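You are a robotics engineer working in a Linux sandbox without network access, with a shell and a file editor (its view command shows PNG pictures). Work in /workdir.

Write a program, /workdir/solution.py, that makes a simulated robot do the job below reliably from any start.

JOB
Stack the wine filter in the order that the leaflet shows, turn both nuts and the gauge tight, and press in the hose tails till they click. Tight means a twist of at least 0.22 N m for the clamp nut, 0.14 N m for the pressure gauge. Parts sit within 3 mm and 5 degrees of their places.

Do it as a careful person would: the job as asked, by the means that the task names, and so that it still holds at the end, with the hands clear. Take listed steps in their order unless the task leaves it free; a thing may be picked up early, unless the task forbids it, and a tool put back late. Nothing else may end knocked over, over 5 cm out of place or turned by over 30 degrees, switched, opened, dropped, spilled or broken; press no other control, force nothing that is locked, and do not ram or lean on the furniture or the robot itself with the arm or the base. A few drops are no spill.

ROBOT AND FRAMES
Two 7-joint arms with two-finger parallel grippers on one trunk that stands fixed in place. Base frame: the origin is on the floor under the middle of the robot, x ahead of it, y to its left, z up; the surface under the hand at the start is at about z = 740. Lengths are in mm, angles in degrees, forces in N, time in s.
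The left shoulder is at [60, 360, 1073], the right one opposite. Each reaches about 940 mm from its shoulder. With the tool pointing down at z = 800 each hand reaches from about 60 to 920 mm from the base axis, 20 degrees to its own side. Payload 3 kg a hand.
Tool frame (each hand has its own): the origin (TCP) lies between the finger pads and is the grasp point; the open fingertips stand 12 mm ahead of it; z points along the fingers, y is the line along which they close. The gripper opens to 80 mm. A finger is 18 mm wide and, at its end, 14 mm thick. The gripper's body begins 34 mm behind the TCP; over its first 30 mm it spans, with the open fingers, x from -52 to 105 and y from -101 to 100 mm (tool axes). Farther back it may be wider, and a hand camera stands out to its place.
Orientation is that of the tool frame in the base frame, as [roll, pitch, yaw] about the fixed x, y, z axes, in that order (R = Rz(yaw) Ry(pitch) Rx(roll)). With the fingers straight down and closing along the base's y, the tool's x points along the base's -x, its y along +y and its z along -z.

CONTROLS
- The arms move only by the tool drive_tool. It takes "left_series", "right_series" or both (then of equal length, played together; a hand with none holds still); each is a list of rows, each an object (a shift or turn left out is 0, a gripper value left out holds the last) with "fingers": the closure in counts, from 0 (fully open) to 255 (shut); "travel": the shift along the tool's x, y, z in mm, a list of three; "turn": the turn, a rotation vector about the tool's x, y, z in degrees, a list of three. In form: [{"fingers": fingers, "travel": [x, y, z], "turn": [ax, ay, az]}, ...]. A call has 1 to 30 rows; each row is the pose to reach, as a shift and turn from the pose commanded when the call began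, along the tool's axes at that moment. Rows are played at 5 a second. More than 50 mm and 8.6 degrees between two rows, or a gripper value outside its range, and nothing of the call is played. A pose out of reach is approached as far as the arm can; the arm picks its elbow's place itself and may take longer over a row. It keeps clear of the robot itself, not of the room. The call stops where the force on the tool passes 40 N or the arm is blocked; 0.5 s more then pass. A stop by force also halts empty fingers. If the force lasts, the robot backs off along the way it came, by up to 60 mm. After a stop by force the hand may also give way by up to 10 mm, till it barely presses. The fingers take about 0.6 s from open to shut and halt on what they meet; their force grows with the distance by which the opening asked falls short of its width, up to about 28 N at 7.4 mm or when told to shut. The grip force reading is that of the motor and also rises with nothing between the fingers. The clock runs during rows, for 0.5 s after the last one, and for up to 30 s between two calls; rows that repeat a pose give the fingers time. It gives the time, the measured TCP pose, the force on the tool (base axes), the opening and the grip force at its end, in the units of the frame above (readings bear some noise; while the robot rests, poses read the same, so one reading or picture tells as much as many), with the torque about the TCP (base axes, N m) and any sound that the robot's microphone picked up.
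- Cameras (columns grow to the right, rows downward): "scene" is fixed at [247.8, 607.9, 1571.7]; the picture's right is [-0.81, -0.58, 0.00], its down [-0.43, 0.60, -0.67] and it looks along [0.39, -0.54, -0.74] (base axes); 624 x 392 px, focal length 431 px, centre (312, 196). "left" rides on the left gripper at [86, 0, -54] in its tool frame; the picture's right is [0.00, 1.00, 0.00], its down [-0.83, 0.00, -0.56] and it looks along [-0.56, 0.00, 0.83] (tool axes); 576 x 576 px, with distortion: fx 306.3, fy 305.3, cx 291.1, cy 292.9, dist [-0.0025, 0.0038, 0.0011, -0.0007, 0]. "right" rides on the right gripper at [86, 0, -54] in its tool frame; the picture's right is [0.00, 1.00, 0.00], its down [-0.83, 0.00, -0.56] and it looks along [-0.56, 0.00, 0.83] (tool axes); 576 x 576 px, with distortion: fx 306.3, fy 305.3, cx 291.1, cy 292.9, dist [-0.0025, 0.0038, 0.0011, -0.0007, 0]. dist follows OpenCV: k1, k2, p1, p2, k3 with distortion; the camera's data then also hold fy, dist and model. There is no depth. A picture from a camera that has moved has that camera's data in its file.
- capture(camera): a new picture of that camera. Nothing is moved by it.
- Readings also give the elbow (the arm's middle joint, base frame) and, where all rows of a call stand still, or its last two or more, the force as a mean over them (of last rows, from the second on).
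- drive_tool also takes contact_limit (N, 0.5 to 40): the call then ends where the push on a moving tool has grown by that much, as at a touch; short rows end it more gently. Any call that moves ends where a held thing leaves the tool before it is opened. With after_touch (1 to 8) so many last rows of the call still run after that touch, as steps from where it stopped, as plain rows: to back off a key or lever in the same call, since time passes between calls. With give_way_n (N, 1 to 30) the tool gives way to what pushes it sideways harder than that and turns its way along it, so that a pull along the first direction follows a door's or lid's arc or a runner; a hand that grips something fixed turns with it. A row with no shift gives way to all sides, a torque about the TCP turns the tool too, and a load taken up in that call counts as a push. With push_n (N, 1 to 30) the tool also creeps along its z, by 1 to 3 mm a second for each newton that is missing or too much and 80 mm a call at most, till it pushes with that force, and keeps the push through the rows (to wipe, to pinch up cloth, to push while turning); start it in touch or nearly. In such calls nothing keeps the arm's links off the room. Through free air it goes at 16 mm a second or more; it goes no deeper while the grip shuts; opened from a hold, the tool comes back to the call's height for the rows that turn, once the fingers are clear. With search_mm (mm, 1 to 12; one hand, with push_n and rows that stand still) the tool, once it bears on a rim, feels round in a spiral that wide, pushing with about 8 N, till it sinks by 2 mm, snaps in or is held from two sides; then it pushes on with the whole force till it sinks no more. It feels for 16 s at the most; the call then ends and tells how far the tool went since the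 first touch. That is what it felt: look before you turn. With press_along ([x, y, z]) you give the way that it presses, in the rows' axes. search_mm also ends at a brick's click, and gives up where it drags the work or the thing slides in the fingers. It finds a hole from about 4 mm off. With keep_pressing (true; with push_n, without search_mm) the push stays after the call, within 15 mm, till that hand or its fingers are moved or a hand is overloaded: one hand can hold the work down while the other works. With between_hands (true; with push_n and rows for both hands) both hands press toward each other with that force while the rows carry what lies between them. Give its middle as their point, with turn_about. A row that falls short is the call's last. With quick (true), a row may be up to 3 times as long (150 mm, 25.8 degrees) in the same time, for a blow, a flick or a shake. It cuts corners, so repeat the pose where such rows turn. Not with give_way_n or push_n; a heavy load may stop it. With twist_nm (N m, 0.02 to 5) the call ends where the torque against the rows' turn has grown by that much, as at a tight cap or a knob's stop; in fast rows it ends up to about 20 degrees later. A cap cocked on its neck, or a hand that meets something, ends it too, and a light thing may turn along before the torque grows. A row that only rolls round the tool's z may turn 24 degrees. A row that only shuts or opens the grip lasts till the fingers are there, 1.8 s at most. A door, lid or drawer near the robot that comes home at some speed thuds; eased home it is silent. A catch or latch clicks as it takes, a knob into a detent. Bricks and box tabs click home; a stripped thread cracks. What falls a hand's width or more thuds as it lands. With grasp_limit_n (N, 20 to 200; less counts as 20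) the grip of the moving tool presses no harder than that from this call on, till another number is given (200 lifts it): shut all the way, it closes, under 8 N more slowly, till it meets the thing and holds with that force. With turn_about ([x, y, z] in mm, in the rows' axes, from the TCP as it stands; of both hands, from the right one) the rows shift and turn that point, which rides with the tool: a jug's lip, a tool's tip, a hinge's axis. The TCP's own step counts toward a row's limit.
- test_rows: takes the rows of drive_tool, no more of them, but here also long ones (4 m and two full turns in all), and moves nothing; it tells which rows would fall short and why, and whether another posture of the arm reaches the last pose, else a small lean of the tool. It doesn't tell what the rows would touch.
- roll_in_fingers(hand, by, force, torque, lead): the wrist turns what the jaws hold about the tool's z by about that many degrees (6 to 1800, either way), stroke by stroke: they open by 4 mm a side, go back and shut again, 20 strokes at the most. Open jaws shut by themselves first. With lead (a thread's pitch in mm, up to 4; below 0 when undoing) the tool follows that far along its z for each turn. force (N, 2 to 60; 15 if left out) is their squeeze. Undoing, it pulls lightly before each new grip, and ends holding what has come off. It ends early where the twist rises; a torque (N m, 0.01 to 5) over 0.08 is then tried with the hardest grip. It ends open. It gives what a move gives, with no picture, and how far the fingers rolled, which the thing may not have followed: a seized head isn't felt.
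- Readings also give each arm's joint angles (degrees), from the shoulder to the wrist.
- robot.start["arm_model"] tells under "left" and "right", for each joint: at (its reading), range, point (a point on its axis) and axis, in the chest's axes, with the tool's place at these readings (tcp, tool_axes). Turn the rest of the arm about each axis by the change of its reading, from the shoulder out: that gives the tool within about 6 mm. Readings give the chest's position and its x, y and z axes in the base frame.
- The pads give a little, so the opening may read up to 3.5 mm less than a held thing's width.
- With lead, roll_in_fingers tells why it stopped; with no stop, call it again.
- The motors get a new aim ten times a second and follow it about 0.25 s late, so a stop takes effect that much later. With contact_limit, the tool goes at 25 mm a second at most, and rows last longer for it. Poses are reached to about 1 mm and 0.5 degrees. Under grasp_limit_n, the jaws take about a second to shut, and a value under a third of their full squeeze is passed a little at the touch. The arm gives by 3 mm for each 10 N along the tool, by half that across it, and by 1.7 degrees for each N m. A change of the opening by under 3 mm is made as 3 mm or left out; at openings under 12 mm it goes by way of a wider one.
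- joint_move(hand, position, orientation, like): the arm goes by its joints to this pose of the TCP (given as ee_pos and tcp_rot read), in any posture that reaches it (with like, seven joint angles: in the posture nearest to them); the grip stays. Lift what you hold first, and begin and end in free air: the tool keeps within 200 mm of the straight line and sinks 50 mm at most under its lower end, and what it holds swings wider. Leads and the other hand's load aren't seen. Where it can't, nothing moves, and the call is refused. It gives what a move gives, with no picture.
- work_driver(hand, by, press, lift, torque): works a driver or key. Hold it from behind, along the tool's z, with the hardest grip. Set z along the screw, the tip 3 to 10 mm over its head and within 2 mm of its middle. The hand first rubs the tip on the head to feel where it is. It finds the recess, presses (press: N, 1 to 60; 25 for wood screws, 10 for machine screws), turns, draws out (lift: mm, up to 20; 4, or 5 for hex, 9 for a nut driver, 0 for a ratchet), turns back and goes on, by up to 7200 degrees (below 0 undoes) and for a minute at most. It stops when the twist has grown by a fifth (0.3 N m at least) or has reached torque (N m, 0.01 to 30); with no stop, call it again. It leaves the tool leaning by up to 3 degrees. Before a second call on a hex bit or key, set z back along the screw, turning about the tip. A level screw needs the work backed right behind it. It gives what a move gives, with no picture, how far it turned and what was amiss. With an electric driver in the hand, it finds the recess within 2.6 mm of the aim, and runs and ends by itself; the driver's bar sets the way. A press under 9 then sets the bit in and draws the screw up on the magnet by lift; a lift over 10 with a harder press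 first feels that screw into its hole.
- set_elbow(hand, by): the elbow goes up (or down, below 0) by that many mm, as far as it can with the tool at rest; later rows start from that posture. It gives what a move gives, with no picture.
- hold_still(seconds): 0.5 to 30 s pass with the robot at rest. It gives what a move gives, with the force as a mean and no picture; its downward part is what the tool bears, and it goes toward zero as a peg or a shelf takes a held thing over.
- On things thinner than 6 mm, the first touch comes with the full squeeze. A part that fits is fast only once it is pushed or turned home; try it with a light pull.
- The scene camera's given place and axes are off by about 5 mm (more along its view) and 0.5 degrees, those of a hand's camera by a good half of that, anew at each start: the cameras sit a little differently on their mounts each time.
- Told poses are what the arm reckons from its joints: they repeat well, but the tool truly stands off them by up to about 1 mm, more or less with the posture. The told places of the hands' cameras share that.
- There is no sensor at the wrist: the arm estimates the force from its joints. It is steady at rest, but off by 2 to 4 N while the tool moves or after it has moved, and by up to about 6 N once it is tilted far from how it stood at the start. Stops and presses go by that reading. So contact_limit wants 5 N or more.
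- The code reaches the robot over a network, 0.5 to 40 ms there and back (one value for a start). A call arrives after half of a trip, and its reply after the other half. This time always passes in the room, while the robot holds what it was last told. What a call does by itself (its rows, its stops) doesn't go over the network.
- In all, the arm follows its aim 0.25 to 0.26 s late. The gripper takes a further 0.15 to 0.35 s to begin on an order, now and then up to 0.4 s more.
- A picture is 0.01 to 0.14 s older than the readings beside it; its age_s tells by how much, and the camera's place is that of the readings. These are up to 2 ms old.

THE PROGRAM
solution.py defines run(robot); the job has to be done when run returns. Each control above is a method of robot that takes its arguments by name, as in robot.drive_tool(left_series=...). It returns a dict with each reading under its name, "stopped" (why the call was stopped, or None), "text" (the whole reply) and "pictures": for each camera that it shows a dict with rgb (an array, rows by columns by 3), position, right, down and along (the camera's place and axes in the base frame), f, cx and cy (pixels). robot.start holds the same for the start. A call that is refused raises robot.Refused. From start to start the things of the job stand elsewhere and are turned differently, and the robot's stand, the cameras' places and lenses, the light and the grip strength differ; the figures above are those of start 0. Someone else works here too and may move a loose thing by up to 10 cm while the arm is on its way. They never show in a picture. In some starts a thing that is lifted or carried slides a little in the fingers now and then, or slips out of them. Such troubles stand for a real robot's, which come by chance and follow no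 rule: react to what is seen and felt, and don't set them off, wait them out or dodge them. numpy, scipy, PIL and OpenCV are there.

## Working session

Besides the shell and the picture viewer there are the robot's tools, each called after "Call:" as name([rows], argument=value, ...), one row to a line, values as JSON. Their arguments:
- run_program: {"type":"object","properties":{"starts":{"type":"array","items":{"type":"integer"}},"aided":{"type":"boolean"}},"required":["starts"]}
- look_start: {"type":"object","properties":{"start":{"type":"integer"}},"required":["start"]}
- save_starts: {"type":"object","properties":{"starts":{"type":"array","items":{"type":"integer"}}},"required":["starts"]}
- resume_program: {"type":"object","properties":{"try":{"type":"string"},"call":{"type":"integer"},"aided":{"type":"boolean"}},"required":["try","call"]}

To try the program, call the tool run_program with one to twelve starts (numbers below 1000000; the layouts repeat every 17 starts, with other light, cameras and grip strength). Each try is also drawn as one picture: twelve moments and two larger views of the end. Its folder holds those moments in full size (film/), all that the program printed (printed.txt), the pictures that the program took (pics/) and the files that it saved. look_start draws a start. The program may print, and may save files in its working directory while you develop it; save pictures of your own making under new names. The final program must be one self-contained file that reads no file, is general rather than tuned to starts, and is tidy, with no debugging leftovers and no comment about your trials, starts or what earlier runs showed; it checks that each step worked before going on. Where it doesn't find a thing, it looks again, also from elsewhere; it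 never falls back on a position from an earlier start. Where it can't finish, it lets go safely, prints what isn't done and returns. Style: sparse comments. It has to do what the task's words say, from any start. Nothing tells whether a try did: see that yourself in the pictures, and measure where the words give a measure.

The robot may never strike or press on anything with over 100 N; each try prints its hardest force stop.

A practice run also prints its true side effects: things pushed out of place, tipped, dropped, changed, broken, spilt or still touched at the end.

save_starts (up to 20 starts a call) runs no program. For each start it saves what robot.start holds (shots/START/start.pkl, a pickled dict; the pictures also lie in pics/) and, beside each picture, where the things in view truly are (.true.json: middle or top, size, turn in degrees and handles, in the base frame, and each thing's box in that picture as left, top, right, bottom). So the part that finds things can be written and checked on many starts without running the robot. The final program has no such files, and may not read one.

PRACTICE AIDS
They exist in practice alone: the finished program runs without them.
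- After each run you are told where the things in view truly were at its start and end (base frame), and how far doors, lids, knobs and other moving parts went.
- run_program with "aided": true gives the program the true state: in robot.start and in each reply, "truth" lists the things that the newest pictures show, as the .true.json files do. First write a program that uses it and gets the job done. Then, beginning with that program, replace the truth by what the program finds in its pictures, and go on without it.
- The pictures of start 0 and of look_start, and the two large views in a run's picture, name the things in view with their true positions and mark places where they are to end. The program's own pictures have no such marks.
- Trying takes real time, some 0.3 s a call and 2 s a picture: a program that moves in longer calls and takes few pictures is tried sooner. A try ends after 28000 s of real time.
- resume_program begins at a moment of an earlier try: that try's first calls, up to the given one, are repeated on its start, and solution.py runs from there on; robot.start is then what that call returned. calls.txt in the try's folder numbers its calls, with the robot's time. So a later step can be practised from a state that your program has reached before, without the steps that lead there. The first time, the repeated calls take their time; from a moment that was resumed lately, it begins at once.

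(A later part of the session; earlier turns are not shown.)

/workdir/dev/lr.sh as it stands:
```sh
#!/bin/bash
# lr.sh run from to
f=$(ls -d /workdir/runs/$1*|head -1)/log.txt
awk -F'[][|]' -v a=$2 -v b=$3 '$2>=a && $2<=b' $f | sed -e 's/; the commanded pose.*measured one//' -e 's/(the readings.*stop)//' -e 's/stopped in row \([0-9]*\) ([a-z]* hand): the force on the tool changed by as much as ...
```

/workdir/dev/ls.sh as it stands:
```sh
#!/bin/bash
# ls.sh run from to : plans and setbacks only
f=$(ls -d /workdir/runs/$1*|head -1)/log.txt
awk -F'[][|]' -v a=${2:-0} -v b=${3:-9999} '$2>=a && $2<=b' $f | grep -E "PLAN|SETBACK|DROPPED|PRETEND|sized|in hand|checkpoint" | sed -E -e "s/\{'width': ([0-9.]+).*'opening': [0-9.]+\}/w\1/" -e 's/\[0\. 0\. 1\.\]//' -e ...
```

Call:
run_program(starts=[306,307,308,309,310,311,312,313,314,315,316,317])

```text
start 306: the program ran to its end; ended at 1515 s after 656 calls; force stops 0; side effects: none; picture: runs/035_start306/film.png
truly, at the start (base frame, mm): white filter disc middle [601.0, -385.0, 759.0], turned -90.0 degrees; blue filter plate middle [548.0, 311.0, 747.0], turned 15.0 degrees; white filter disc middle [664.0, -350.0, 759.0], turned -90.0 degrees; yellow filter plate middle [762.0, 24.0, 747.0], turned -90.0 degrees; black filter disc middle [601.0, -455.0, 759.0], turned -90.0 degrees; blue filter plate middle [542.0, 131.0, 747.0], turned 38.0 degrees; brown filter disc middle [601.0, -315.0, 759.0], turned -90.0 degrees; yellow filter plate middle [731.0, 376.0, 747.0], turned -104.0 degrees; brown filter disc middle [664.0, -420.0, 759.0], turned -90.0 degrees; head plate middle [796.0, -181.0, 753.0], turned -95.0 degrees; spacer middle [742.0, -420.0, 753.0], turned -162.0 degrees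; spacer middle [854.0, -355.0, 748.0], turned 146.0 degrees; clamp nut middle [616.0, -611.0, 750.0], turned 69.0 degrees; clamp nut middle [508.0, -421.0, 750.0], turned -66.0 degrees; pressure gauge middle [746.0, -517.0, 760.0], turned 180.0 degrees; red hose tail middle [520.0, -287.0, 751.0], turned 16.0 degrees
truly, at the end (base frame, mm): blue filter plate middle [663.0, -51.0, 809.0], turned -91.0 degrees; yellow filter plate middle [663.0, -50.0, 824.0], turned -91.0 degrees; blue filter plate middle [663.0, -51.0, 779.0], turned 89.0 degrees; brown filter disc middle [663.0, -51.0, 829.0], turned -46.0 degrees; yellow filter plate middle [663.0, -50.0, 794.0], turned -91.0 degrees; head plate middle [663.0, -50.0, 845.0], turned -91.0 degrees; spacer middle [664.0, 14.0, 854.0], turned -175.0 degrees; spacer middle [662.0, -115.0, 854.0], turned -158.0 degrees; clamp nut middle [664.0, 14.0, 872.0], turned 29.0 degrees; clamp nut middle [662.0, -116.0, 872.0], turned -111.0 degrees; pressure gauge middle [663.0, -50.0, 869.0], turned -11.0 degrees; red hose tail middle [599.0, 2.0, 784.0], turned 111.0 degrees; green hose tail middle [597.0, -102.0, 785.0], turned -123.0 degrees
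Setback: the right arm fell short.
The filter is assembled.

start 307: the program ran to its end; ended at 1668 s after 744 calls; force stops 0; side effects: none; picture: runs/035_start307/film.png
truly, at the start (base frame, mm): white filter disc middle [551.0, -135.0, 759.0], turned -90.0 degrees; blue filter plate middle [405.0, 272.0, 747.0], turned 82.0 degrees; white filter disc middle [614.0, -100.0, 759.0], turned -90.0 degrees; yellow filter plate middle [682.0, 350.0, 747.0], turned -6.0 degrees; black filter disc middle [547.0, -203.0, 759.0], turned -95.0 degrees; blue filter plate middle [693.0, 482.0, 747.0], turned 93.0 degrees; brown filter disc middle [551.0, -69.0, 759.0], turned -89.0 degrees; yellow filter plate middle [493.0, 444.0, 747.0], turned 38.0 degrees; brown filter disc middle [614.0, -170.0, 759.0], turned -90.0 degrees; head plate middle [445.0, 42.0, 753.0], turned -4.0 degrees; spacer middle [716.0, 273.0, 748.0], turned -46.0 degrees; spacer middle [889.0, -91.0, 748.0], turned -2.0 degrees; clamp nut middle [770.0, 127.0, 750.0], turned -85.0 degrees; clamp nut middle [741.0, 25.0, 750.0], turned -103.0 degrees; pressure gauge middle [710.0, 128.0, 759.0], turned -42.0 degrees; red hose tail middle [604.0, -348.0, 751.0], turned -47.0 degrees
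truly, at the end (base frame, mm): blue filter plate middle [612.0, 200.0, 779.0], turned 90.0 degrees; yellow filter plate middle [613.0, 200.0, 824.0], turned 90.0 degrees; blue filter plate middle [612.0, 201.0, 809.0], turned -90.0 degrees; yellow filter plate middle [613.0, 201.0, 794.0], turned 90.0 degrees; head plate middle [612.0, 201.0, 845.0], turned -90.0 degrees; spacer middle [613.0, 266.0, 854.0], turned -123.0 degrees; spacer middle [613.0, 136.0, 854.0], turned 43.0 degrees; clamp nut middle [612.0, 266.0, 872.0], turned -157.0 degrees; clamp nut middle [613.0, 136.0, 872.0], turned -149.0 degrees; pressure gauge middle [612.0, 201.0, 869.0], turned 80.0 degrees; red hose tail middle [547.0, 252.0, 784.0], turned -177.0 degrees; green hose tail middle [548.0, 148.0, 784.0], turned -78.0 degrees
Setback: the left arm was stopped: stopped in row 12 (left hand): the held thing left the tool; the commanded pose is now the measured one.
Setback: the yellow plate has moved.
Setback: there is no way to get at the yellow plate.
Setback: the right arm was stopped: stopped in row 8 (right hand): the held thing left the tool; the commanded pose is now the measured one.
The filter is assembled.

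start 308: the program ran to its end; ended at 1413 s after 639 calls; force stops 0; side effects: none; picture: runs/035_start308/film.png
truly, at the start (base frame, mm): white filter disc middle [601.0, -185.0, 759.0], turned -90.0 degrees; blue filter plate middle [709.0, 541.0, 747.0], turned 162.0 degrees; white filter disc middle [664.0, -150.0, 759.0], turned -90.0 degrees; yellow filter plate middle [783.0, 137.0, 747.0], turned 64.0 degrees; black filter disc middle [601.0, -255.0, 759.0], turned -90.0 degrees; blue filter plate middle [578.0, 340.0, 747.0], turned -158.0 degrees; brown filter disc middle [601.0, -115.0, 759.0], turned -90.0 degrees; yellow filter plate middle [613.0, 692.0, 747.0], turned 172.0 degrees; brown filter disc middle [664.0, -220.0, 759.0], turned -90.0 degrees; head plate middle [597.0, -18.0, 753.0], turned -161.0 degrees; spacer middle [489.0, -251.0, 748.0], turned -34.0 degrees; spacer middle [640.0, -372.0, 748.0], turned 55.0 degrees; clamp nut middle [743.0, -85.0, 755.0], turned 126.0 degrees; clamp nut middle [887.0, -151.0, 750.0], turned -43.0 degrees; pressure gauge middle [883.0, -78.0, 759.0], turned 101.0 degrees; red hose tail middle [778.0, -18.0, 751.0], turned 79.0 degrees
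truly, at the end (base frame, mm): blue filter plate middle [662.0, 150.0, 779.0], turned 90.0 degrees; yellow filter plate middle [663.0, 150.0, 824.0], turned 90.0 degrees; blue filter plate middle [663.0, 150.0, 809.0], turned 90.0 degrees; yellow filter plate middle [663.0, 150.0, 794.0], turned 90.0 degrees; head plate middle [662.0, 150.0, 845.0], turned -90.0 degrees; spacer middle [663.0, 215.0, 854.0], turned 39.0 degrees; spacer middle [663.0, 85.0, 854.0], turned 23.0 degrees; clamp nut middle [663.0, 215.0, 872.0], turned 90.0 degrees; clamp nut middle [663.0, 85.0, 872.0], turned -58.0 degrees; pressure gauge middle [662.0, 150.0, 869.0], turned 171.0 degrees; red hose tail middle [597.0, 202.0, 784.0], turned 172.0 degrees; green hose tail middle [597.0, 98.0, 784.0], turned 104.0 degrees
The filter is assembled.

start 309: the program ran to its end; ended at 1501 s after 636 calls; force stops 0; side effects: none; picture: runs/035_start309/film.png
truly, at the start (base frame, mm): white filter disc middle [551.0, -235.0, 759.0], turned -90.0 degrees; blue filter plate middle [686.0, 463.0, 747.0], turned 1.0 degrees; white filter disc middle [621.0, -193.0, 759.0], turned -94.0 degrees; yellow filter plate middle [436.0, 287.0, 747.0], turned -103.0 degrees; black filter disc middle [551.0, -305.0, 759.0], turned -90.0 degrees; blue filter plate middle [626.0, 292.0, 747.0], turned -27.0 degrees; brown filter disc middle [555.0, -163.0, 759.0], turned -86.0 degrees; yellow filter plate middle [768.0, 616.0, 747.0], turned -148.0 degrees; brown filter disc middle [621.0, -267.0, 759.0], turned -92.0 degrees; head plate middle [554.0, -52.0, 753.0], turned -8.0 degrees; spacer middle [718.0, 4.0, 748.0], turned 41.0 degrees; spacer middle [331.0,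 -75.0, 748.0], turned -62.0 degrees; clamp nut middle [839.0, -131.0, 750.0], turned 106.0 degrees; clamp nut middle [447.0, -287.0, 750.0], turned 65.0 degrees; pressure gauge middle [684.0, -350.0, 759.0], turned 1.0 degrees; red hose tail middle [850.0, -278.0, 751.0], turned -137.0 degrees
truly, at the end (base frame, mm): blue filter plate middle [613.0, 100.0, 779.0], turned -90.0 degrees; yellow filter plate middle [613.0, 100.0, 794.0], turned -90.0 degrees; blue filter plate middle [612.0, 101.0, 809.0], turned -90.0 degrees; yellow filter plate middle [613.0, 100.0, 824.0], turned 90.0 degrees; head plate middle [612.0, 100.0, 845.0], turned 90.0 degrees; spacer middle [613.0, 165.0, 854.0], turned 56.0 degrees; spacer middle [613.0, 36.0, 854.0], turned 13.0 degrees; clamp nut middle [613.0, 35.0, 872.0], turned 57.0 degrees; clamp nut middle [612.0, 165.0, 872.0], turned 86.0 degrees; pressure gauge middle [612.0, 100.0, 869.0], turned 2.0 degrees; red hose tail middle [547.0, 152.0, 784.0], turned 134.0 degrees; green hose tail middle [548.0, 48.0, 784.0], turned 145.0 degrees
Setback: the arms can't reach the green tail.
The filter is assembled.

start 310: the program ran to its end; ended at 1331 s after 596 calls; force stops 0; side effects: none; picture: runs/035_start310/film.png
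truly, at the start (base frame, mm): white filter disc middle [601.0, -285.0, 759.0], turned -90.0 degrees; blue filter plate middle [672.0, 418.0, 747.0], turned 166.0 degrees; white filter disc middle [666.0, -247.0, 759.0], turned -90.0 degrees; yellow filter plate middle [783.0, 258.0, 747.0], turned 106.0 degrees; black filter disc middle [601.0, -355.0, 759.0], turned -90.0 degrees; blue filter plate middle [488.0, 252.0, 747.0], turned 25.0 degrees; brown filter disc middle [601.0, -215.0, 759.0], turned -90.0 degrees; yellow filter plate middle [827.0, 559.0, 747.0], turned -145.0 degrees; brown filter disc middle [668.0, -313.0, 759.0], turned -86.0 degrees; head plate middle [389.0, -112.0, 753.0], turned 74.0 degrees; spacer middle [423.0, -240.0, 748.0], turned -52.0 degrees; spacer middle [759.0, -56.0, 748.0], turned -55.0 degrees; clamp nut middle [805.0, -426.0, 750.0], turned -90.0 degrees; clamp nut middle [698.0, -122.0, 750.0], turned -167.0 degrees; pressure gauge middle [781.0, 69.0, 759.0], turned 101.0 degrees; red hose tail middle [636.0, -421.0, 751.0], turned -13.0 degrees
truly, at the end (base frame, mm): blue filter plate middle [663.0, 51.0, 779.0], turned 90.0 degrees; yellow filter plate middle [662.0, 50.0, 794.0], turned 90.0 degrees; blue filter plate middle [663.0, 51.0, 809.0], turned 90.0 degrees; yellow filter plate middle [663.0, 50.0, 824.0], turned 91.0 degrees; head plate middle [663.0, 51.0, 845.0], turned 90.0 degrees; spacer middle [662.0, 115.0, 854.0], turned 23.0 degrees; spacer middle [663.0, -14.0, 854.0], turned -125.0 degrees; clamp nut middle [663.0, -14.0, 872.0], turned 179.0 degrees; clamp nut middle [662.0, 116.0, 872.0], turned 102.0 degrees; pressure gauge middle [663.0, 51.0, 869.0], turned -152.0 degrees; red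 hose tail middle [597.0, 102.0, 784.0], turned 136.0 degrees; green hose tail middle [598.0, -2.0, 784.0], turned -179.0 degrees
The filter is assembled.

start 311: the program ran to its end; ended at 1381 s after 612 calls; force stops 0; side effects: none; picture: runs/035_start311/film.png
truly, at the start (base frame, mm): white filter disc middle [600.0, -181.0, 759.0], turned -93.0 degrees; blue filter plate middle [654.0, 489.0, 747.0], turned -19.0 degrees; white filter disc middle [664.0, -150.0, 759.0], turned -90.0 degrees; yellow filter plate middle [806.0, 280.0, 747.0], turned -77.0 degrees; black filter disc middle [594.0, -251.0, 759.0], turned -90.0 degrees; blue filter plate middle [516.0, 356.0, 747.0], turned -15.0 degrees; brown filter disc middle [601.0, -115.0, 759.0], turned -90.0 degrees; yellow filter plate middle [711.0, 698.0, 747.0], turned 35.0 degrees; brown filter disc middle [667.0, -227.0, 759.0], turned -94.0 degrees; head plate middle [788.0, 80.0, 753.0], turned -116.0 degrees; spacer middle [433.0, 25.0, 748.0], turned -19.0 degrees; spacer middle [735.0, -285.0, 753.0], turned 59.0 degrees; clamp nut middle [928.0, -207.0, 750.0], turned 62.0 degrees; clamp nut middle [829.0, -44.0, 750.0], turned 76.0 degrees; pressure gauge middle [840.0, -118.0, 759.0], turned -172.0 degrees; red hose tail middle [484.0, -194.0, 751.0], turned -31.0 degrees
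truly, at the end (base frame, mm): blue filter plate middle [663.0, 150.0, 779.0], turned -90.0 degrees; yellow filter plate middle [663.0, 151.0, 824.0], turned -90.0 degrees; blue filter plate middle [663.0, 150.0, 809.0], turned -90.0 degrees; yellow filter plate middle [662.0, 150.0, 794.0], turned -90.0 degrees; head plate middle [663.0, 150.0, 845.0], turned -90.0 degrees; spacer middle [662.0, 215.0, 854.0], turned 39.0 degrees; spacer middle [663.0, 85.0, 854.0], turned 44.0 degrees; clamp nut middle [663.0, 85.0, 872.0], turned -21.0 degrees; clamp nut middle [663.0, 215.0, 872.0], turned 7.0 degrees; pressure gauge middle [663.0, 150.0, 869.0], turned -131.0 degrees
Setback: the blue plate has moved.
The filter is assembled.

start 312: the program ran to its end; ended at 1769 s after 703 calls; force stops 0; side effects: none; picture: runs/035_start312/film.png
truly, at the start (base frame, mm): white filter disc middle [551.0, -335.0, 759.0], turned -90.0 degrees; blue filter plate middle [502.0, 362.0, 747.0], turned 172.0 degrees; white filter disc middle [614.0, -300.0, 759.0], turned -90.0 degrees; yellow filter plate middle [536.0, 207.0, 747.0], turned -3.0 degrees; black filter disc middle [551.0, -405.0, 759.0], turned -90.0 degrees; blue filter plate middle [697.0, 310.0, 747.0], turned 74.0 degrees; brown filter disc middle [551.0, -265.0, 759.0], turned -90.0 degrees; yellow filter plate middle [571.0, 524.0, 747.0], turned 72.0 degrees; brown filter disc middle [618.0, -376.0, 759.0], turned -82.0 degrees; head plate middle [600.0, -159.0, 753.0], turned 8.0 degrees; spacer middle [745.0, -464.0, 748.0], turned 176.0 degrees; spacer middle [495.0, -548.0, 748.0], turned -114.0 degrees; clamp nut middle [445.0, -349.0, 750.0], turned 58.0 degrees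; clamp nut middle [832.0, -307.0, 750.0], turned -168.0 degrees; pressure gauge middle [721.0, -291.0, 764.0], turned -80.0 degrees; red hose tail middle [716.0, 37.0, 751.0], turned 3.0 degrees
truly, at the end (base frame, mm): blue filter plate middle [613.0, -1.0, 809.0], turned -90.0 degrees; yellow filter plate middle [613.0, -1.0, 794.0], turned -90.0 degrees; blue filter plate middle [613.0, -1.0, 779.0], turned 90.0 degrees; yellow filter plate middle [613.0, 0.0, 824.0], turned 90.0 degrees; head plate middle [613.0, 0.0, 845.0], turned 90.0 degrees; spacer middle [612.0, 65.0, 854.0], turned 116.0 degrees; spacer middle [613.0, -65.0, 854.0], turned -99.0 degrees; clamp nut middle [613.0, -65.0, 872.0], turned 52.0 degrees; clamp nut middle [613.0, 65.0, 872.0], turned 112.0 degrees; pressure gauge middle [613.0, 0.0, 869.0], turned -107.0 degrees; red hose tail middle [548.0, 52.0, 784.0], turned -123.0 degrees; green hose tail middle [548.0, -52.0, 784.0], turned -179.0 degrees
Setback: the fingers missed the red tail.
Setback: the left arm fell short.
Setback: the fingers missed the red tail.
Setback: the fingers missed the red tail.
The filter is assembled.

start 313: the program ran to its end; ended at 1381 s after 623 calls; force stops 1, the hardest at 40 N; side effects: none; picture: runs/035_start313/film.png
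truly, at the start (base frame, mm): white filter disc middle [551.0, -385.0, 759.0], turned -90.0 degrees; blue filter plate middle [698.0, 234.0, 747.0], turned -32.0 degrees; white filter disc middle [614.0, -350.0, 759.0], turned -90.0 degrees; yellow filter plate middle [657.0, 122.0, 747.0], turned 0.0 degrees; black filter disc middle [547.0, -456.0, 759.0], turned -89.0 degrees; blue filter plate middle [387.0, 56.0, 747.0], turned 75.0 degrees; brown filter disc middle [547.0, -318.0, 759.0], turned -93.0 degrees; yellow filter plate middle [503.0, 364.0, 747.0], turned -18.0 degrees; brown filter disc middle [622.0, -429.0, 759.0], turned -92.0 degrees; head plate middle [718.0, -76.0, 753.0], turned -101.0 degrees; spacer middle [844.0, -349.0, 748.0], turned 124.0 degrees; spacer middle [441.0, -248.0, 748.0], turned 82.0 degrees; clamp nut middle [717.0, -209.0, 750.0], turned -8.0 degrees; clamp nut middle [397.0, -473.0, 750.0], turned -135.0 degrees; pressure gauge middle [591.0, -196.0, 759.0], turned -25.0 degrees; red hose tail middle [655.0, -517.0, 751.0], turned 170.0 degrees
truly, at the end (base frame, mm): blue filter plate middle [613.0, -50.0, 779.0], turned -90.0 degrees; yellow filter plate middle [613.0, -49.0, 794.0], turned -90.0 degrees; blue filter plate middle [613.0, -49.0, 809.0], turned 90.0 degrees; yellow filter plate middle [612.0, -49.0, 824.0], turned -90.0 degrees; head plate middle [613.0, -49.0, 845.0], turned 90.0 degrees; spacer middle [613.0, -115.0, 854.0], turned 96.0 degrees; spacer middle [613.0, 15.0, 854.0], turned 157.0 degrees; clamp nut middle [612.0, 16.0, 872.0], turned -60.0 degrees; clamp nut middle [613.0, -114.0, 872.0], turned -145.0 degrees; pressure gauge middle [613.0, -49.0, 869.0], turned -10.0 degrees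; red hose tail middle [548.0, 2.0, 784.0], turned 111.0 degrees; green hose tail middle [548.0, -102.0, 784.0], turned -123.0 degrees
Setback: the right arm fell short.
The filter is assembled.

start 314: the program ran to its end; ended at 1384 s after 621 calls; force stops 0; side effects: none; picture: runs/035_start314/film.png
truly, at the start (base frame, mm): white filter disc middle [551.0, -185.0, 759.0], turned -90.0 degrees; blue filter plate middle [756.0, 532.0, 747.0], turned 0.0 degrees; white filter disc middle [614.0, -150.0, 759.0], turned -90.0 degrees; yellow filter plate middle [663.0, 320.0, 747.0], turned 6.0 degrees; black filter disc middle [551.0, -255.0, 759.0], turned -90.0 degrees; blue filter plate middle [681.0, 426.0, 747.0], turned -8.0 degrees; brown filter disc middle [548.0, -112.0, 759.0], turned -92.0 degrees; yellow filter plate middle [604.0, 692.0, 747.0], turned 168.0 degrees; brown filter disc middle [614.0, -220.0, 759.0], turned -90.0 degrees; head plate middle [431.0, 128.0, 753.0], turned 106.0 degrees; spacer middle [788.0, -55.0, 748.0], turned 175.0 degrees; spacer middle [534.0, -8.0, 748.0], turned -135.0 degrees; clamp nut middle [832.0, -239.0, 750.0], turned 98.0 degrees; clamp nut middle [431.0, 0.0, 750.0], turned -100.0 degrees; pressure gauge middle [728.0, 82.0, 759.0], turned -88.0 degrees; red hose tail middle [640.0, -71.0, 751.0], turned 21.0 degrees
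truly, at the end (base frame, mm): blue filter plate middle [612.0, 151.0, 779.0], turned -90.0 degrees; yellow filter plate middle [612.0, 151.0, 794.0], turned -90.0 degrees; blue filter plate middle [612.0, 151.0, 809.0], turned -90.0 degrees; yellow filter plate middle [612.0, 151.0, 824.0], turned 90.0 degrees; head plate middle [612.0, 151.0, 845.0], turned 90.0 degrees; spacer middle [612.0, 87.0, 854.0], turned 144.0 degrees; spacer middle [611.0, 217.0, 854.0], turned -75.0 degrees; clamp nut middle [613.0, 86.0, 872.0], turned 28.0 degrees; clamp nut middle [612.0, 216.0, 872.0], turned -102.0 degrees; pressure gauge middle [612.0, 151.0, 869.0], turned -71.0 degrees; red hose tail middle [547.0, 203.0, 784.0], turned 117.0 degrees; green hose tail middle [547.0, 99.0, 784.0], turned -101.0 degrees
Setback: the yellow plate has moved.
The filter is assembled.

start 315: the program ran to its end; ended at 1370 s after 630 calls; force stops 0; side effects: none; picture: runs/035_start315/film.png
truly, at the start (base frame, mm): white filter disc middle [595.0, -287.0, 759.0], turned -90.0 degrees; blue filter plate middle [648.0, 382.0, 747.0], turned -5.0 degrees; white filter disc middle [670.0, -252.0, 759.0], turned -96.0 degrees; yellow filter plate middle [684.0, 200.0, 747.0], turned -176.0 degrees; black filter disc middle [601.0, -355.0, 759.0], turned -90.0 degrees; blue filter plate middle [674.0, 282.0, 747.0], turned -3.0 degrees; brown filter disc middle [601.0, -215.0, 759.0], turned -90.0 degrees; yellow filter plate middle [667.0, 579.0, 747.0], turned -143.0 degrees; brown filter disc middle [664.0, -320.0, 759.0], turned -90.0 degrees; head plate middle [547.0, -136.0, 753.0], turned -180.0 degrees; spacer middle [742.0, -69.0, 748.0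], turned 126.0 degrees; spacer middle [864.0, -227.0, 748.0], turned -6.0 degrees; clamp nut middle [414.0, -78.0, 750.0], turned 71.0 degrees; clamp nut middle [678.0, -416.0, 750.0], turned 81.0 degrees; pressure gauge middle [749.0, -453.0, 759.0], turned 168.0 degrees; red hose tail middle [940.0, -271.0, 751.0], turned -57.0 degrees
truly, at the end (base frame, mm): blue filter plate middle [663.0, 49.0, 779.0], turned -90.0 degrees; yellow filter plate middle [663.0, 50.0, 824.0], turned 90.0 degrees; blue filter plate middle [663.0, 49.0, 809.0], turned -91.0 degrees; yellow filter plate middle [663.0, 49.0, 794.0], turned 90.0 degrees; head plate middle [663.0, 50.0, 845.0], turned -90.0 degrees; spacer middle [664.0, 115.0, 854.0], turned 52.0 degrees; spacer middle [663.0, -15.0, 854.0], turned 69.0 degrees; clamp nut middle [663.0, 115.0, 872.0], turned 80.0 degrees; clamp nut middle [663.0, -15.0, 872.0], turned -23.0 degrees; pressure gauge middle [663.0, 50.0, 869.0], turned 172.0 degrees; red hose tail middle [598.0, 102.0, 784.0], turned -100.0 degrees; green hose tail middle [598.0, -2.0, 784.0], turned -113.0 degrees
Setback: the red tail doesn't lie as expected.
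The filter is assembled.

start 316: the program ran to its end; ended at 1624 s after 696 calls; force stops 0; side effects: none; picture: runs/035_start316/film.png
truly, at the start (base frame, mm): white filter disc middle [551.0, -335.0, 759.0], turned -90.0 degrees; blue filter plate middle [800.0, 367.0, 747.0], turned 154.0 degrees; white filter disc middle [617.0, -299.0, 759.0], turned -89.0 degrees; yellow filter plate middle [767.0, 132.0, 747.0], turned 111.0 degrees; black filter disc middle [551.0, -405.0, 759.0], turned -90.0 degrees; blue filter plate middle [484.0, 271.0, 747.0], turned 116.0 degrees; brown filter disc middle [547.0, -264.0, 759.0], turned -87.0 degrees; yellow filter plate middle [560.0, 492.0, 747.0], turned -36.0 degrees; brown filter disc middle [615.0, -377.0, 759.0], turned -92.0 degrees; head plate middle [416.0, -77.0, 753.0], turned 107.0 degrees; spacer middle [799.0, -407.0, 748.0], turned -78.0 degrees; spacer middle [707.0, -391.0, 753.0], turned 19.0 degrees; clamp nut middle [784.0, -511.0, 750.0], turned -79.0 degrees; clamp nut middle [455.0, -446.0, 750.0], turned -178.0 degrees; pressure gauge middle [656.0, -154.0, 759.0], turned 5.0 degrees; red hose tail middle [557.0, -171.0, 751.0], turned 31.0 degrees
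truly, at the end (base frame, mm): blue filter plate middle [613.0, 2.0, 779.0], turned 90.0 degrees; yellow filter plate middle [613.0, 2.0, 824.0], turned 90.0 degrees; blue filter plate middle [613.0, 3.0, 809.0], turned 90.0 degrees; yellow filter plate middle [614.0, 2.0, 794.0], turned -90.0 degrees; head plate middle [613.0, 2.0, 845.0], turned 90.0 degrees; spacer middle [613.0, 68.0, 854.0], turned -48.0 degrees; spacer middle [614.0, -62.0, 854.0], turned -73.0 degrees; clamp nut middle [613.0, 67.0, 872.0], turned -143.0 degrees; clamp nut middle [613.0, -63.0, 872.0], turned 149.0 degrees; pressure gauge middle [613.0, 2.0, 869.0], turned -22.0 degrees; red hose tail middle [548.0, 54.0, 784.0], turned -126.0 degrees; green hose tail middle [548.0, -50.0, 784.0], turned 52.0 degrees
Setback: the right arm was stopped: stopped in row 10 (right hand): the held thing left the tool; the commanded pose is now the measured one.
Setback: the fingers met something over the spacer.
The filter is assembled.

start 317: the program ran to its end; ended at 1472 s after 652 calls; force stops 0; side effects: none; picture: runs/035_start317/film.png
truly, at the start (base frame, mm): white filter disc middle [551.0, -185.0, 759.0], turned -90.0 degrees; blue filter plate middle [824.0, 492.0, 747.0], turned 1.0 degrees; white filter disc middle [614.0, -150.0, 759.0], turned -90.0 degrees; yellow filter plate middle [727.0, 299.0, 747.0], turned -179.0 degrees; black filter disc middle [551.0, -255.0, 759.0], turned -90.0 degrees; blue filter plate middle [538.0, 439.0, 747.0], turned -1.0 degrees; brown filter disc middle [549.0, -115.0, 759.0], turned -89.0 degrees; yellow filter plate middle [574.0, 667.0, 747.0], turned -70.0 degrees; brown filter disc middle [614.0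, -220.0, 759.0], turned -90.0 degrees; head plate middle [381.0, 12.0, 753.0], turned -94.0 degrees; spacer middle [810.0, -354.0, 748.0], turned 47.0 degrees; spacer middle [521.0, -24.0, 748.0], turned 31.0 degrees; clamp nut middle [890.0, -171.0, 750.0], turned -53.0 degrees; clamp nut middle [826.0, -279.0, 750.0], turned -26.0 degrees; pressure gauge middle [547.0, -345.0, 759.0], turned 69.0 degrees; red hose tail middle [632.0, -351.0, 751.0], turned -78.0 degrees
truly, at the end (base frame, mm): blue filter plate middle [612.0, 151.0, 779.0], turned -89.0 degrees; yellow filter plate middle [612.0, 151.0, 794.0], turned 91.0 degrees; blue filter plate middle [612.0, 150.0, 809.0], turned -89.0 degrees; yellow filter plate middle [612.0, 151.0, 824.0], turned -89.0 degrees; green hose tail middle [547.0, 98.0, 786.0], turned 103.0 degrees
Setback: the nut has moved.
The filter is assembled.
```

```bash
cd /workdir; for s in 306 309 312 317; do echo == $s; grep "roll_" runs/035_start$s/log.txt | sed -E -e "s/ F \[.*\] w/ w/" -e "s/q \[[^]]*\]//" -e "s/'lead'[^,}]*,?//" | cut -c1-230; done | head -48; echo; for s in $(seq 306 317); do echo -n "$s: "; grep -c "snap\|click" runs/035_start$s/log.txt | tr '\n' ' '; grep "placed .* tail" runs/035_start$s/log.txt | sed -E 's/^\[([0-9]+).*placed ([a-z]+) tail (\[[^]]*\]).*/\1 \2 \3/' | tr '\n' ' '; echo; done
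```

```text
== 306
[384|626]     . r roll_ 1  {'by': 1440,  'torque': 0.32} [662.7  15.9 883.9]y-87.9l[ 0.51 -0.38] w 51.70 0.00   {'fingers rolled': 1010.0, 'strokes': 7}
[388|693]     . r roll_ 1  {'by': 1440,  'torque': 0.32} [663.1  15.8 881.8]y-88.2l[ 0.11 -0.4 ] w 51.70 0.10   {'fingers rolled': 900.0, 'strokes': 6}
[392|742]     . r roll_ 1  {'by': 1440,  'torque': 0.32} [662.4  15.5 881.8]y22.0l[-0.19  0.46] w 51.70 0.10  the twist at the wrist rose to the torque asked for {'fingers rolled': 286.0, 'strokes': 5}
[396|758]     . r roll_ 1  {'by': 150,  'torque': 0.32} [663.5  16.1 881.6]y19.4l[0. 0.] w 50.50 0.00  the twist at the wrist rose to the torque asked for {'fingers rolled': 1.0, 'strokes': 2}
[431|862]     . r roll_ 1  {'by': 1440,  'torque': 0.32} [ 663.1 -114.4  884.9]y-108.2l[-0.31 -0.32] w 50.50 0.00   {'fingers rolled': 1030.0, 'strokes': 7}
[437|932]     . r roll_ 1  {'by': 1440,  'torque': 0.32} [ 662.7 -114.6  879.7]y-108.9l[-0.26 -0.44] w 50.50 0.10   {'fingers rolled': 900.0, 'strokes': 6}
[444|974]     . r roll_ 1  {'by': 1440,  'torque': 0.32} [ 663.1 -114.5  880. ]y29.8l[ 0.36 -0.02] w 50.50 0.00  the twist at the wrist rose to the torque asked for {'fingers rolled': 260.0, 'strokes': 4}
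[448|998]     . r roll_ 1  {'by': 150,  'torque': 0.32} [ 663.8 -114.9  882.4]y-0.0l[0.  0.2] w 50.50 0.00   {'fingers rolled': 150.0, 'strokes': 3}
[457|1018]     . r roll_ 1  {'by': 1440,  'torque': 0.32} [ 663.7 -114.8  879.8]y-5.7l[0.03 0.3 ] w 49.80 0.10  the twist at the wrist rose to the torque asked for {'fingers rolled': 1.0, 'strokes': 2}
[462|1041]     . r roll_ 1  {'by': 150,  'torque': 0.32} [ 663.  -118.5  881.4]y-35.4l[0.14 0.02] w 50.50 0.10   {'fingers rolled': 150.0, 'strokes': 3}
[468|1061]     . r roll_ 1  {'by': 1440,  'torque': 0.32} [ 662.5 -116.1  878.9]y-69.8l[0.32 0.01] w 50.20 0.10  the twist at the wrist rose to the torque asked for {'fingers rolled': 30.0, 'strokes': 2}
[472|1091]     . r roll_ 1  {'by': 150,  'torque': 0.32} [ 661.7 -115.8  882.4]y-9.7l[0.13 0.18] w 50.90 0.20  the twist at the wrist rose to the torque asked for {'fingers rolled': 108.0, 'strokes': 3}
[487|1134]     . r roll_ 1  {'by': 1440,  'torque': 0.32} [663.5  14.3 881.3]y43.3l[ 0.13 -0.29] w 50.90 0.00  the twist at the wrist rose to the torque asked for {'fingers rolled': 222.0, 'strokes': 4}
[496|1161]     . r roll_ 1  {'by': 150,  'torque': 0.32} [666.2  15.5 879.6]y13.5l[ 0.12 -0.07] w 50.50 0.10   {'fingers rolled': 150.0, 'strokes': 3}
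[500|1177]     . r roll_ 1  {'by': 1440,  'torque': 0.32} [664.1  15.1 881.7]y13.6l[-0.05  0.19] w 50.50 0.00  the twist at the wrist rose to the torque asked for {'fingers rolled': 1.0, 'strokes': 2}
[507|1195]     . r roll_ 1  {'by': 150,  'torque': 0.32} [664.1  15.3 880.7]y12.9l[-0.02  0.1 ] w 50.50 0.20  the twist at the wrist rose to the torque asked for {'fingers rolled': 1.0, 'strokes': 2}
[544|1310]     . r roll_ 1  {'by': 1440,  'torque': 0.24} [663.3 -50.2 883.6]y-105.7l[-0.03  0.63] w 60.00 0.00   {'fingers rolled': 1050.0, 'strokes': 7}
[553|1341]     . r roll_ 1  {'by': 1440,  'torque': 0.24} [663.3 -49.7 881.7]y46.1l[ 0. -0.] w 60.00 0.10  the twist at the wrist rose to the torque asked for {'fingers rolled': 11.0, 'strokes': 2}
[559|1359]     . r roll_ 1  {'by': 150,  'torque': 0.24} [663.2 -49.7 881.9]y41.9l[ 0. -0.] w 59.30 0.20  the twist at the wrist rose to the torque asked for {'fingers rolled': 1.0, 'strokes': 2}
== 309
[398|649]     . l roll_ 1  {'by': 1440,  'torque': 0.32} [612.7 164.6 883.9]y116.4l[ 0.13 -0.05] w 50.70 0.00   {'fingers rolled': 1120.0, 'strokes': 7}
[403|717]     . l roll_ 1  {'by': 1440,  'torque': 0.32} [612.9 164.6 880.7]y115.6l[-0.01 -0.67] w 50.70 0.10   {'fingers rolled': 900.0, 'strokes': 6}
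[407|755]     . l roll_ 1  {'by': 1440,  'torque': 0.32} [612.7 164.4 881.2]y-76.3l[-0.24  0.15] w 50.70 0.10  the twist at the wrist rose to the torque asked for {'fingers rolled': 184.0, 'strokes': 4}
[411|771]     . l roll_ 1  {'by': 150,  'torque': 0.32} [612.7 164.2 880.8]y-78.5l[-0.08 -0.12] w 50.70 0.00  the twist at the wrist rose to the torque asked for {'fingers rolled': 1.0, 'strokes': 2}
[449|878]     . r roll_ 1  {'by': 1440,  'torque': 0.32} [612.8  35.  884. ]y-88.0l[-0.32  0.49] w 50.70 0.00   {'fingers rolled': 1010.0, 'strokes': 7}
[453|945]     . r roll_ 1  {'by': 1440,  'torque': 0.32} [612.8  35.  882.7]y-88.3l[-0.41  0.49] w 50.40 0.10   {'fingers rolled': 900.0, 'strokes': 6}
[457|984]     . r roll_ 1  {'by': 1440,  'torque': 0.32} [613.4  35.4 881.2]y44.4l[ 0.21 -0.36] w 50.40 0.10  the twist at the wrist rose to the torque asked for {'fingers rolled': 261.0, 'strokes': 4}
[465|1004]     . r roll_ 1  {'by': 150,  'torque': 0.32} [612.8  35.2 879.9]y42.5l[-0.07  0.07] w 50.70 0.00  the twist at the wrist rose to the torque asked for {'fingers rolled': 1.0, 'strokes': 2}
[475|1025]     . r roll_ 1  {'by': 1440,  'torque': 0.32} [612.5 165.1 881.5]y9.7l[0. 0.] w 51.50 0.10  the twist at the wrist rose to the torque asked for {'fingers rolled': 16.0, 'strokes': 2}
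[479|1040]     . r roll_ 1  {'by': 150,  'torque': 0.32} [612.4 164.9 881.3]y7.3l[-0.1  -0.01] w 49.90 0.00  the twist at the wrist rose to the torque asked for {'fingers rolled': 1.0, 'strokes': 2}
[514|1143]     . r roll_ 1  {'by': 1440,  'torque': 0.24} [612.7  99.5 881.8]y-74.9l[ 0.22 -0.04] w 60.60 0.00   {'fingers rolled': 1020.0, 'strokes': 7}
[519|1171]     . r roll_ 1  {'by': 1440,  'torque': 0.24} [612.8  99.6 882.9]y103.4l[0.27 0.17] w 59.80 0.00  the twist at the wrist rose to the torque asked for {'fingers rolled': 42.0, 'strokes': 2}
[523|1186]     . r roll_ 1  {'by': 150,  'torque': 0.24} [612.4 100.3 885. ]y100.4l[-0.2  -0.04] w 59.00 0.10  the twist at the wrist rose to the torque asked for {'fingers rolled': 1.0, 'strokes': 2}
== 312
[400|654]     . r roll_ 1  {'by': 1440,  'torque': 0.32} [612.8  64.3 885.1]y-88.0l[-0.2  -0.01] w 51.00 0.10   {'fingers rolled': 1010.0, 'strokes': 7}
[404|722]     . r roll_ 1  {'by': 1440,  'torque': 0.32} [612.9  64.9 883. ]y-88.2l[ 0.01 -0.2 ] w 51.00 0.00   {'fingers rolled': 900.0, 'strokes': 6}
[408|763]     . r roll_ 1  {'by': 1440,  'torque': 0.32} [612.8  65.  882.2]y17.3l[ 0.63 -0.33] w 50.50 0.00  the twist at the wrist rose to the torque asked for {'fingers rolled': 300.0, 'strokes': 4}
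[412|780]     . r roll_ 1  {'by': 150,  'torque': 0.32} [613.4  65.1 881.2]y14.9l[ 0. -0.] w 50.50 0.00  the twist at the wrist rose to the torque asked for {'fingers rolled': 2.0, 'strokes': 2}
[444|887]     . l roll_ 1  {'by': 1440,  'torque': 0.32} [612.6 -65.  885.6]y106.9l[-0.18 -0.79] w 51.30 0.00   {'fingers rolled': 1130.0, 'strokes': 7}
[448|955]     . l roll_ 1  {'by': 1440,  'torque': 0.32} [612.7 -65.1 881.2]y106.3l[ 0.13 -0.8 ] w 51.60 0.00   {'fingers rolled': 900.0, 'strokes': 6}
[457|990]     . l roll_ 1  {'by': 1440,  'torque': 0.32} [612.4 -65.1 879.1]y161.5l[0.35 0.41] w 51.60 0.00  the twist at the wrist rose to the torque asked for {'fingers rolled': 180.0, 'strokes': 3}
[463|1008]     . l roll_ 1  {'by': 150,  'torque': 0.32} [613.2 -65.3 878.9]y158.0l[0. 0.] w 50.50 0.00  the twist at the wrist rose to the torque asked for {'fingers rolled': 1.0, 'strokes': 2}
[474|1034]     . l roll_ 1  {'by': 1440,  'torque': 0.32} [612.7  64.8 881.7]y-51.7l[-0.09 -0.2 ] w 51.60 0.10  the twist at the wrist rose to the torque asked for {'fingers rolled': 1.0, 'strokes': 2}
[482|1054]     . l roll_ 1  {'by': 150,  'torque': 0.32} [612.8  64.9 879.8]y-53.6l[-0.16 -0.12] w 50.50 0.00  the twist at the wrist rose to the torque asked for {'fingers rolled': 1.0, 'strokes': 2}
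[516|1159]     . r roll_ 1  {'by': 1440,  'torque': 0.24} [613.1  -0.1 882.6]y-95.6l[-0.36  0.44] w 60.20 0.00   {'fingers rolled': 1040.0, 'strokes': 7}
[520|1185]     . r roll_ 1  {'by': 1440,  'torque': 0.24} [613.3  -0.2 884.7]y47.3l[-0.06 -0.36] w 60.20 0.00  the twist at the wrist rose to the torque asked for {'fingers rolled': 22.0, 'strokes': 2}
[524|1201]     . r roll_ 1  {'by': 150,  'torque': 0.24} [613.7   0.2 883.9]y39.3l[0. 0.] w 59.90 0.10  the twist at the wrist rose to the torque asked for {'fingers rolled': 2.0, 'strokes': 2}

306: 2 590 red [-0.36  0.49  0.4 ] 621 green [ 0.58  0.37 -1.62] 624 green [0.02 0.34 0.13] 654 green [0.41 0.18 0.37] 
307: 2 691 red [ 0.05  0.24 -0.13] 742 green [-0.28 -0.12 -0.11] 
308: 2 604 red [ 0.45 -0.2   0.05] 637 green [-0.04  0.24 -0.11] 
309: 2 554 red [-0.03  0.35  0.06] 602 green [-0.86 -0.45 -1.72] 605 green [ 0.2   0.53 -1.65] 634 green [-0.02  0.2   0.16] 
310: 2 567 red [-0.31  0.5   0.12] 594 green [-0.49  0.42  0.13] 
311: 2 575 red [-0.4   0.36  1.6 ] 610 green [0.23 0.54 0.21] 
312: 2 673 red [-0.02  0.37  0.09] 700 green [-0.33 -0.22 -0.05] 
313: 2 559 red [-0.19  0.26 -0.15] 589 green [-0.78 -0.47 -1.64] 592 green [ 0.87  0.3  -1.53] 621 green [-0.2   0.24  0.14] 
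314: 2 576 red [-0.08  0.45 -0.01] 619 green [-0.26  0.23  0.12] 
315: 2 566 red [-0.41  0.14  0.07] 569 red [-0.09  0.08  0.04] 596 red [0.33 0.14 0.14] 628 green [-0.15  0.2   0.13] 
316: 2 660 red [0.41 0.16 0.02] 694 green [-0.07  0.26  0.07] 
317: 2 595 red [-0.43  0.51  0.2 ] 650 green [-0.12 -0.19  1.22] 
```

```bash
cd /workdir && n=$(grep -n "PLAN green" runs/035_start317/log.txt | tail -1 | sed -E 's/.*:\[([0-9]+)\|.*/\1/'); dev/lr.sh 035_start317 $((n+14)) 999 250 | sed -E 's/q \[[^]]*\]//' | cut -c1-220; dev/ls.sh 035_start309 570 700 200; echo; dev/ls.sh 035_start312 560 700 200
```

```text
[636|1441] in hand [ 0.24 -0.03 -0.16] [-0.01 0.18 0.1 ] 0.60 0.60
[636|1441] base [611.83 150.21 739.74]r[-0.05 0. 0.34] moved [-0.28 -0.4 0.01] [0.75] 108.50
[637|1442] . r drive 2 [546.4 94.1 807. ]y68.4l[ 38.07 -15.78] F [0.4 0.6 1.9] w 20.90 41.00  
[638|1443] . r drive 2 [545.3 93.6 803.2]y68.4l[ 38.07 -15.78] F [2.4 0. 2.4] w 20.90 41.20  
[639|1444] . r drive 2 [545.1 93.8 801. ]y68.4l[ 38.07 -15.78] F [ 2.4 -1.1 2.4] w 20.90 41.50  
[640|1445] . r drive 2 [546.1 94.3 799.1]y68.4l[ 38.07 -15.78] F [ 2.4 -1.4 1.8] w 20.90 41.50  
[641|1446] . r drive 2 [545.3 94.3 798.9]y68.5l[ 38.09 -15.71] F [ 3.7 -1.4 1.6] w 20.90 40.50  
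[641|1446] over [-0.13 0.26 2.52] [-0.18 -0.19 0.43]
[642|1447] . r drive 8 {'contact_limit': 7} [545.5 93.9 795.8]y68.5l[ 38.09 -15.71] F [ 2.2 -1.5 2.5] w 20.90 41.30  TOUCH 4; the commanded pose now lies on the row's line, as far along as the tool got 
[642|1447] down [ 0.07 -0.14 10.72] [-0.18 -0.19 0.43]
[643|1454] . r drive 2 {'push_n': 8, 'search_mm': 2.5, 'press_along': [0.6586894601186806, 0.01050535264786373, 0.7523415665070655]} [545.2 93.4 790.4]y68.7l[ 38.94 -16.32] F [ 3.7 -0.9 2.3] w 20.90 41.10  stopped in row
[643|1454] searched [-0.23 -0.64 5.32] [ 0.61 -0.9 0.5 ]
[644|1456] . r drive 7 {'contact_limit': 22} [544.9 93.3 789.2]y68.9l[ 39.26 -16.59] F [-2. -4. 18.3] w 20.90 40.30  
[645|1458] . r drive 7 {'contact_limit': 28} [545.1 93.2 786.1]y68.9l[ 39.51 -16.5 ] F [-5.5 -5. 32.9] w 20.90 41.10  {'heard': 'snap'}
[646|1460] . r drive 1 161 [545. 93.1 786.2]y68.9l[ 39.55 -16.39] F [ 0.8 -0.8 0.9] w 29.80 0.10  
[647|1462] . r drive 6 [545.4 94.7 898.8]y68.9l[ 38.85 -16.28] F [ 1.3 -1.3 0.2] w 29.80 0.00  
[648|1462] . r test_ 19 [545.4 94.7 898.8]y68.9l[ 38.85 -16.28] F [ 1.3 -1.3 0.2] w 29.80 0.00  {'every row is in reach': ''}
[649|1467] . r drive 22 0 [532.9 106. 875.8]y-30.1l[-4.86 -8.39] F [ 0.6 -0.7 0.3] w 79.90 0.20  
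[650|1467] base [611.62 150.73 739.94]r[ 0.01 -0. 0.39] moved [-0.21 0.52 0.2 ] [0.81] 109.00
[650|1467] placed green tail [-0.12 -0.19 1.22] [-0.51 -1.24 -0. ] [0.6 0.6] 0.60 through 0.26 [0.83]
[651|1468] . r drive 2 [532.8 105.6 954. ]y-30.0l[-4.85 -8.4 ] F [-0.4 1.1 -0.6] w 79.90 0.20  
[652|1472] . r drive 16 [ 397.9 -519.5 1059.9]y-0.1l[ 0.1 -0.1] F [1.4 0.4 0.4] w 79.90 0.00  
[574|1340] PLAN green tail 99 right [894 -99 756]y-133.0l[ 32 -30] w21 [-0 -0 0] None [400. 4 756]y90.0l[-45. 0.] stopover [400. 25. 750]r[ 69 69 -69]
[578|1366] PLAN green tail 128 right [ 889 -109 760]y-121.0l[ 42. -25] w21 None [392 -7 760]y-135.0l[ 34 -34] stopover [382 -17 750 ]r[-35 84 35]
[584|1403] sized green tail [ 916 -112 750] slope 95 [0 0]
[592|1420] in hand [-0 0 10] [ 0 8 -2] 0 0.16
[596|1427] SETBACK the arms can't reach the green tail
[605|1449] PLAN green tail 22 left [400 0 756]y-135.0l[-21 21] w21 None [545 42 787]y-112.3l[ 55 -22] 
[612|1464] sized green tail [398 0 750] slope 89 [0 0]
[618|1473] in hand [-0 0 0] [-0 0 -0 ] 0 0.59
[620|1476] in hand [-0 0 -0] [-0 -0 -0] 0 0.65

[561|1374] PLAN red tail 88 left [715 52 755]y-9.4l[ 3 19] w21 [ 0 -0 0] None [400. 4 755]y-90.0l[20. -0.] stopover [400. 25. 750]r[ 69 69 -69]
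[565|1405] SETBACK the left arm fell short
[565|1405] PLAN red tail 88 left [712 28 757 ]y-153.4l[0. 0.] w21 None [400 -4 757]y-90.0l[0. 7] stopover [400. -25. 750]r[-69 69 69]
[571|1442] sized red tail [716 30 750 ] slope 90 [0 0]
[577|1450] SETBACK the fingers missed the red tail
[585|1462] PLAN red tail 93 right [713 26 759]y-150.6l[-4 8] w21 None [401 4 759]y89.3l[10 7] stopover [400. 25. 750]r[ 69 69 -69]
[589|1496] PLAN red tail 107 left [713 26 755]y-150.6l[-9 17] w21 None [400. -4 755]y-90.0l[-20. -0.] stopover [400. -25. 750]r[-69 69 69]
[595|1534] sized red tail [716 28 750] slope 90 [0 0]
[601|1542] SETBACK the fingers missed the red tail
[609|1554] PLAN red tail 113 right [715 29 756]y-39.6l[12 15] w21 [ 5 -54 0. ] [721 -25 756]y-39.6l[12 15] 
[617|1597] sized red tail [718 27 751] slope 88 [0 0]
[623|1604] PLAN red tail 73 right [711 17 756 ]y-48.7l[27 24] w21 None [400. -4 756 ]y90.0l[-37. 0.] stopover [400. -25. 750]r[-69 69 69]
[629|1639] sized red tail [714 13 751] slope 87 [0 0]
[638|1653] in hand [-0 -0 -0] [ 0 -0 -1] 0 0.51
[642|1658] PLAN red tail 26 left [400. 1. 756]y-90.0l[-30. 0.] w21 None [543 50 787]y-157.5l[ 23 -55] 
[649|1673] sized red tail [400 -0 750] slope 90 [0 0 ]
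[655|1683] in hand [-0 0 -0] [-0 -0 -0 ] 0 0.68
[657|1685] in hand [-0 -0 -0] [ 0. -0 0] 0 0.67
[673|1714] checkpoint 673 16
[674|1715] PLAN green tail 24 right [ 672 -479 756]y43.5l[ 20 -21] w21 None [542 -52 787]y-180.0l[ 0 -60] 
[681|1726] sized green tail [ 671 -476 751] slope 89 [0 0]
[687|1737] in hand [-0 -0 0] [ 0 -0 0] 0 0.67
[689|1739] in hand [-0 0 0] [-0. 0. -0] 0 0.69
```

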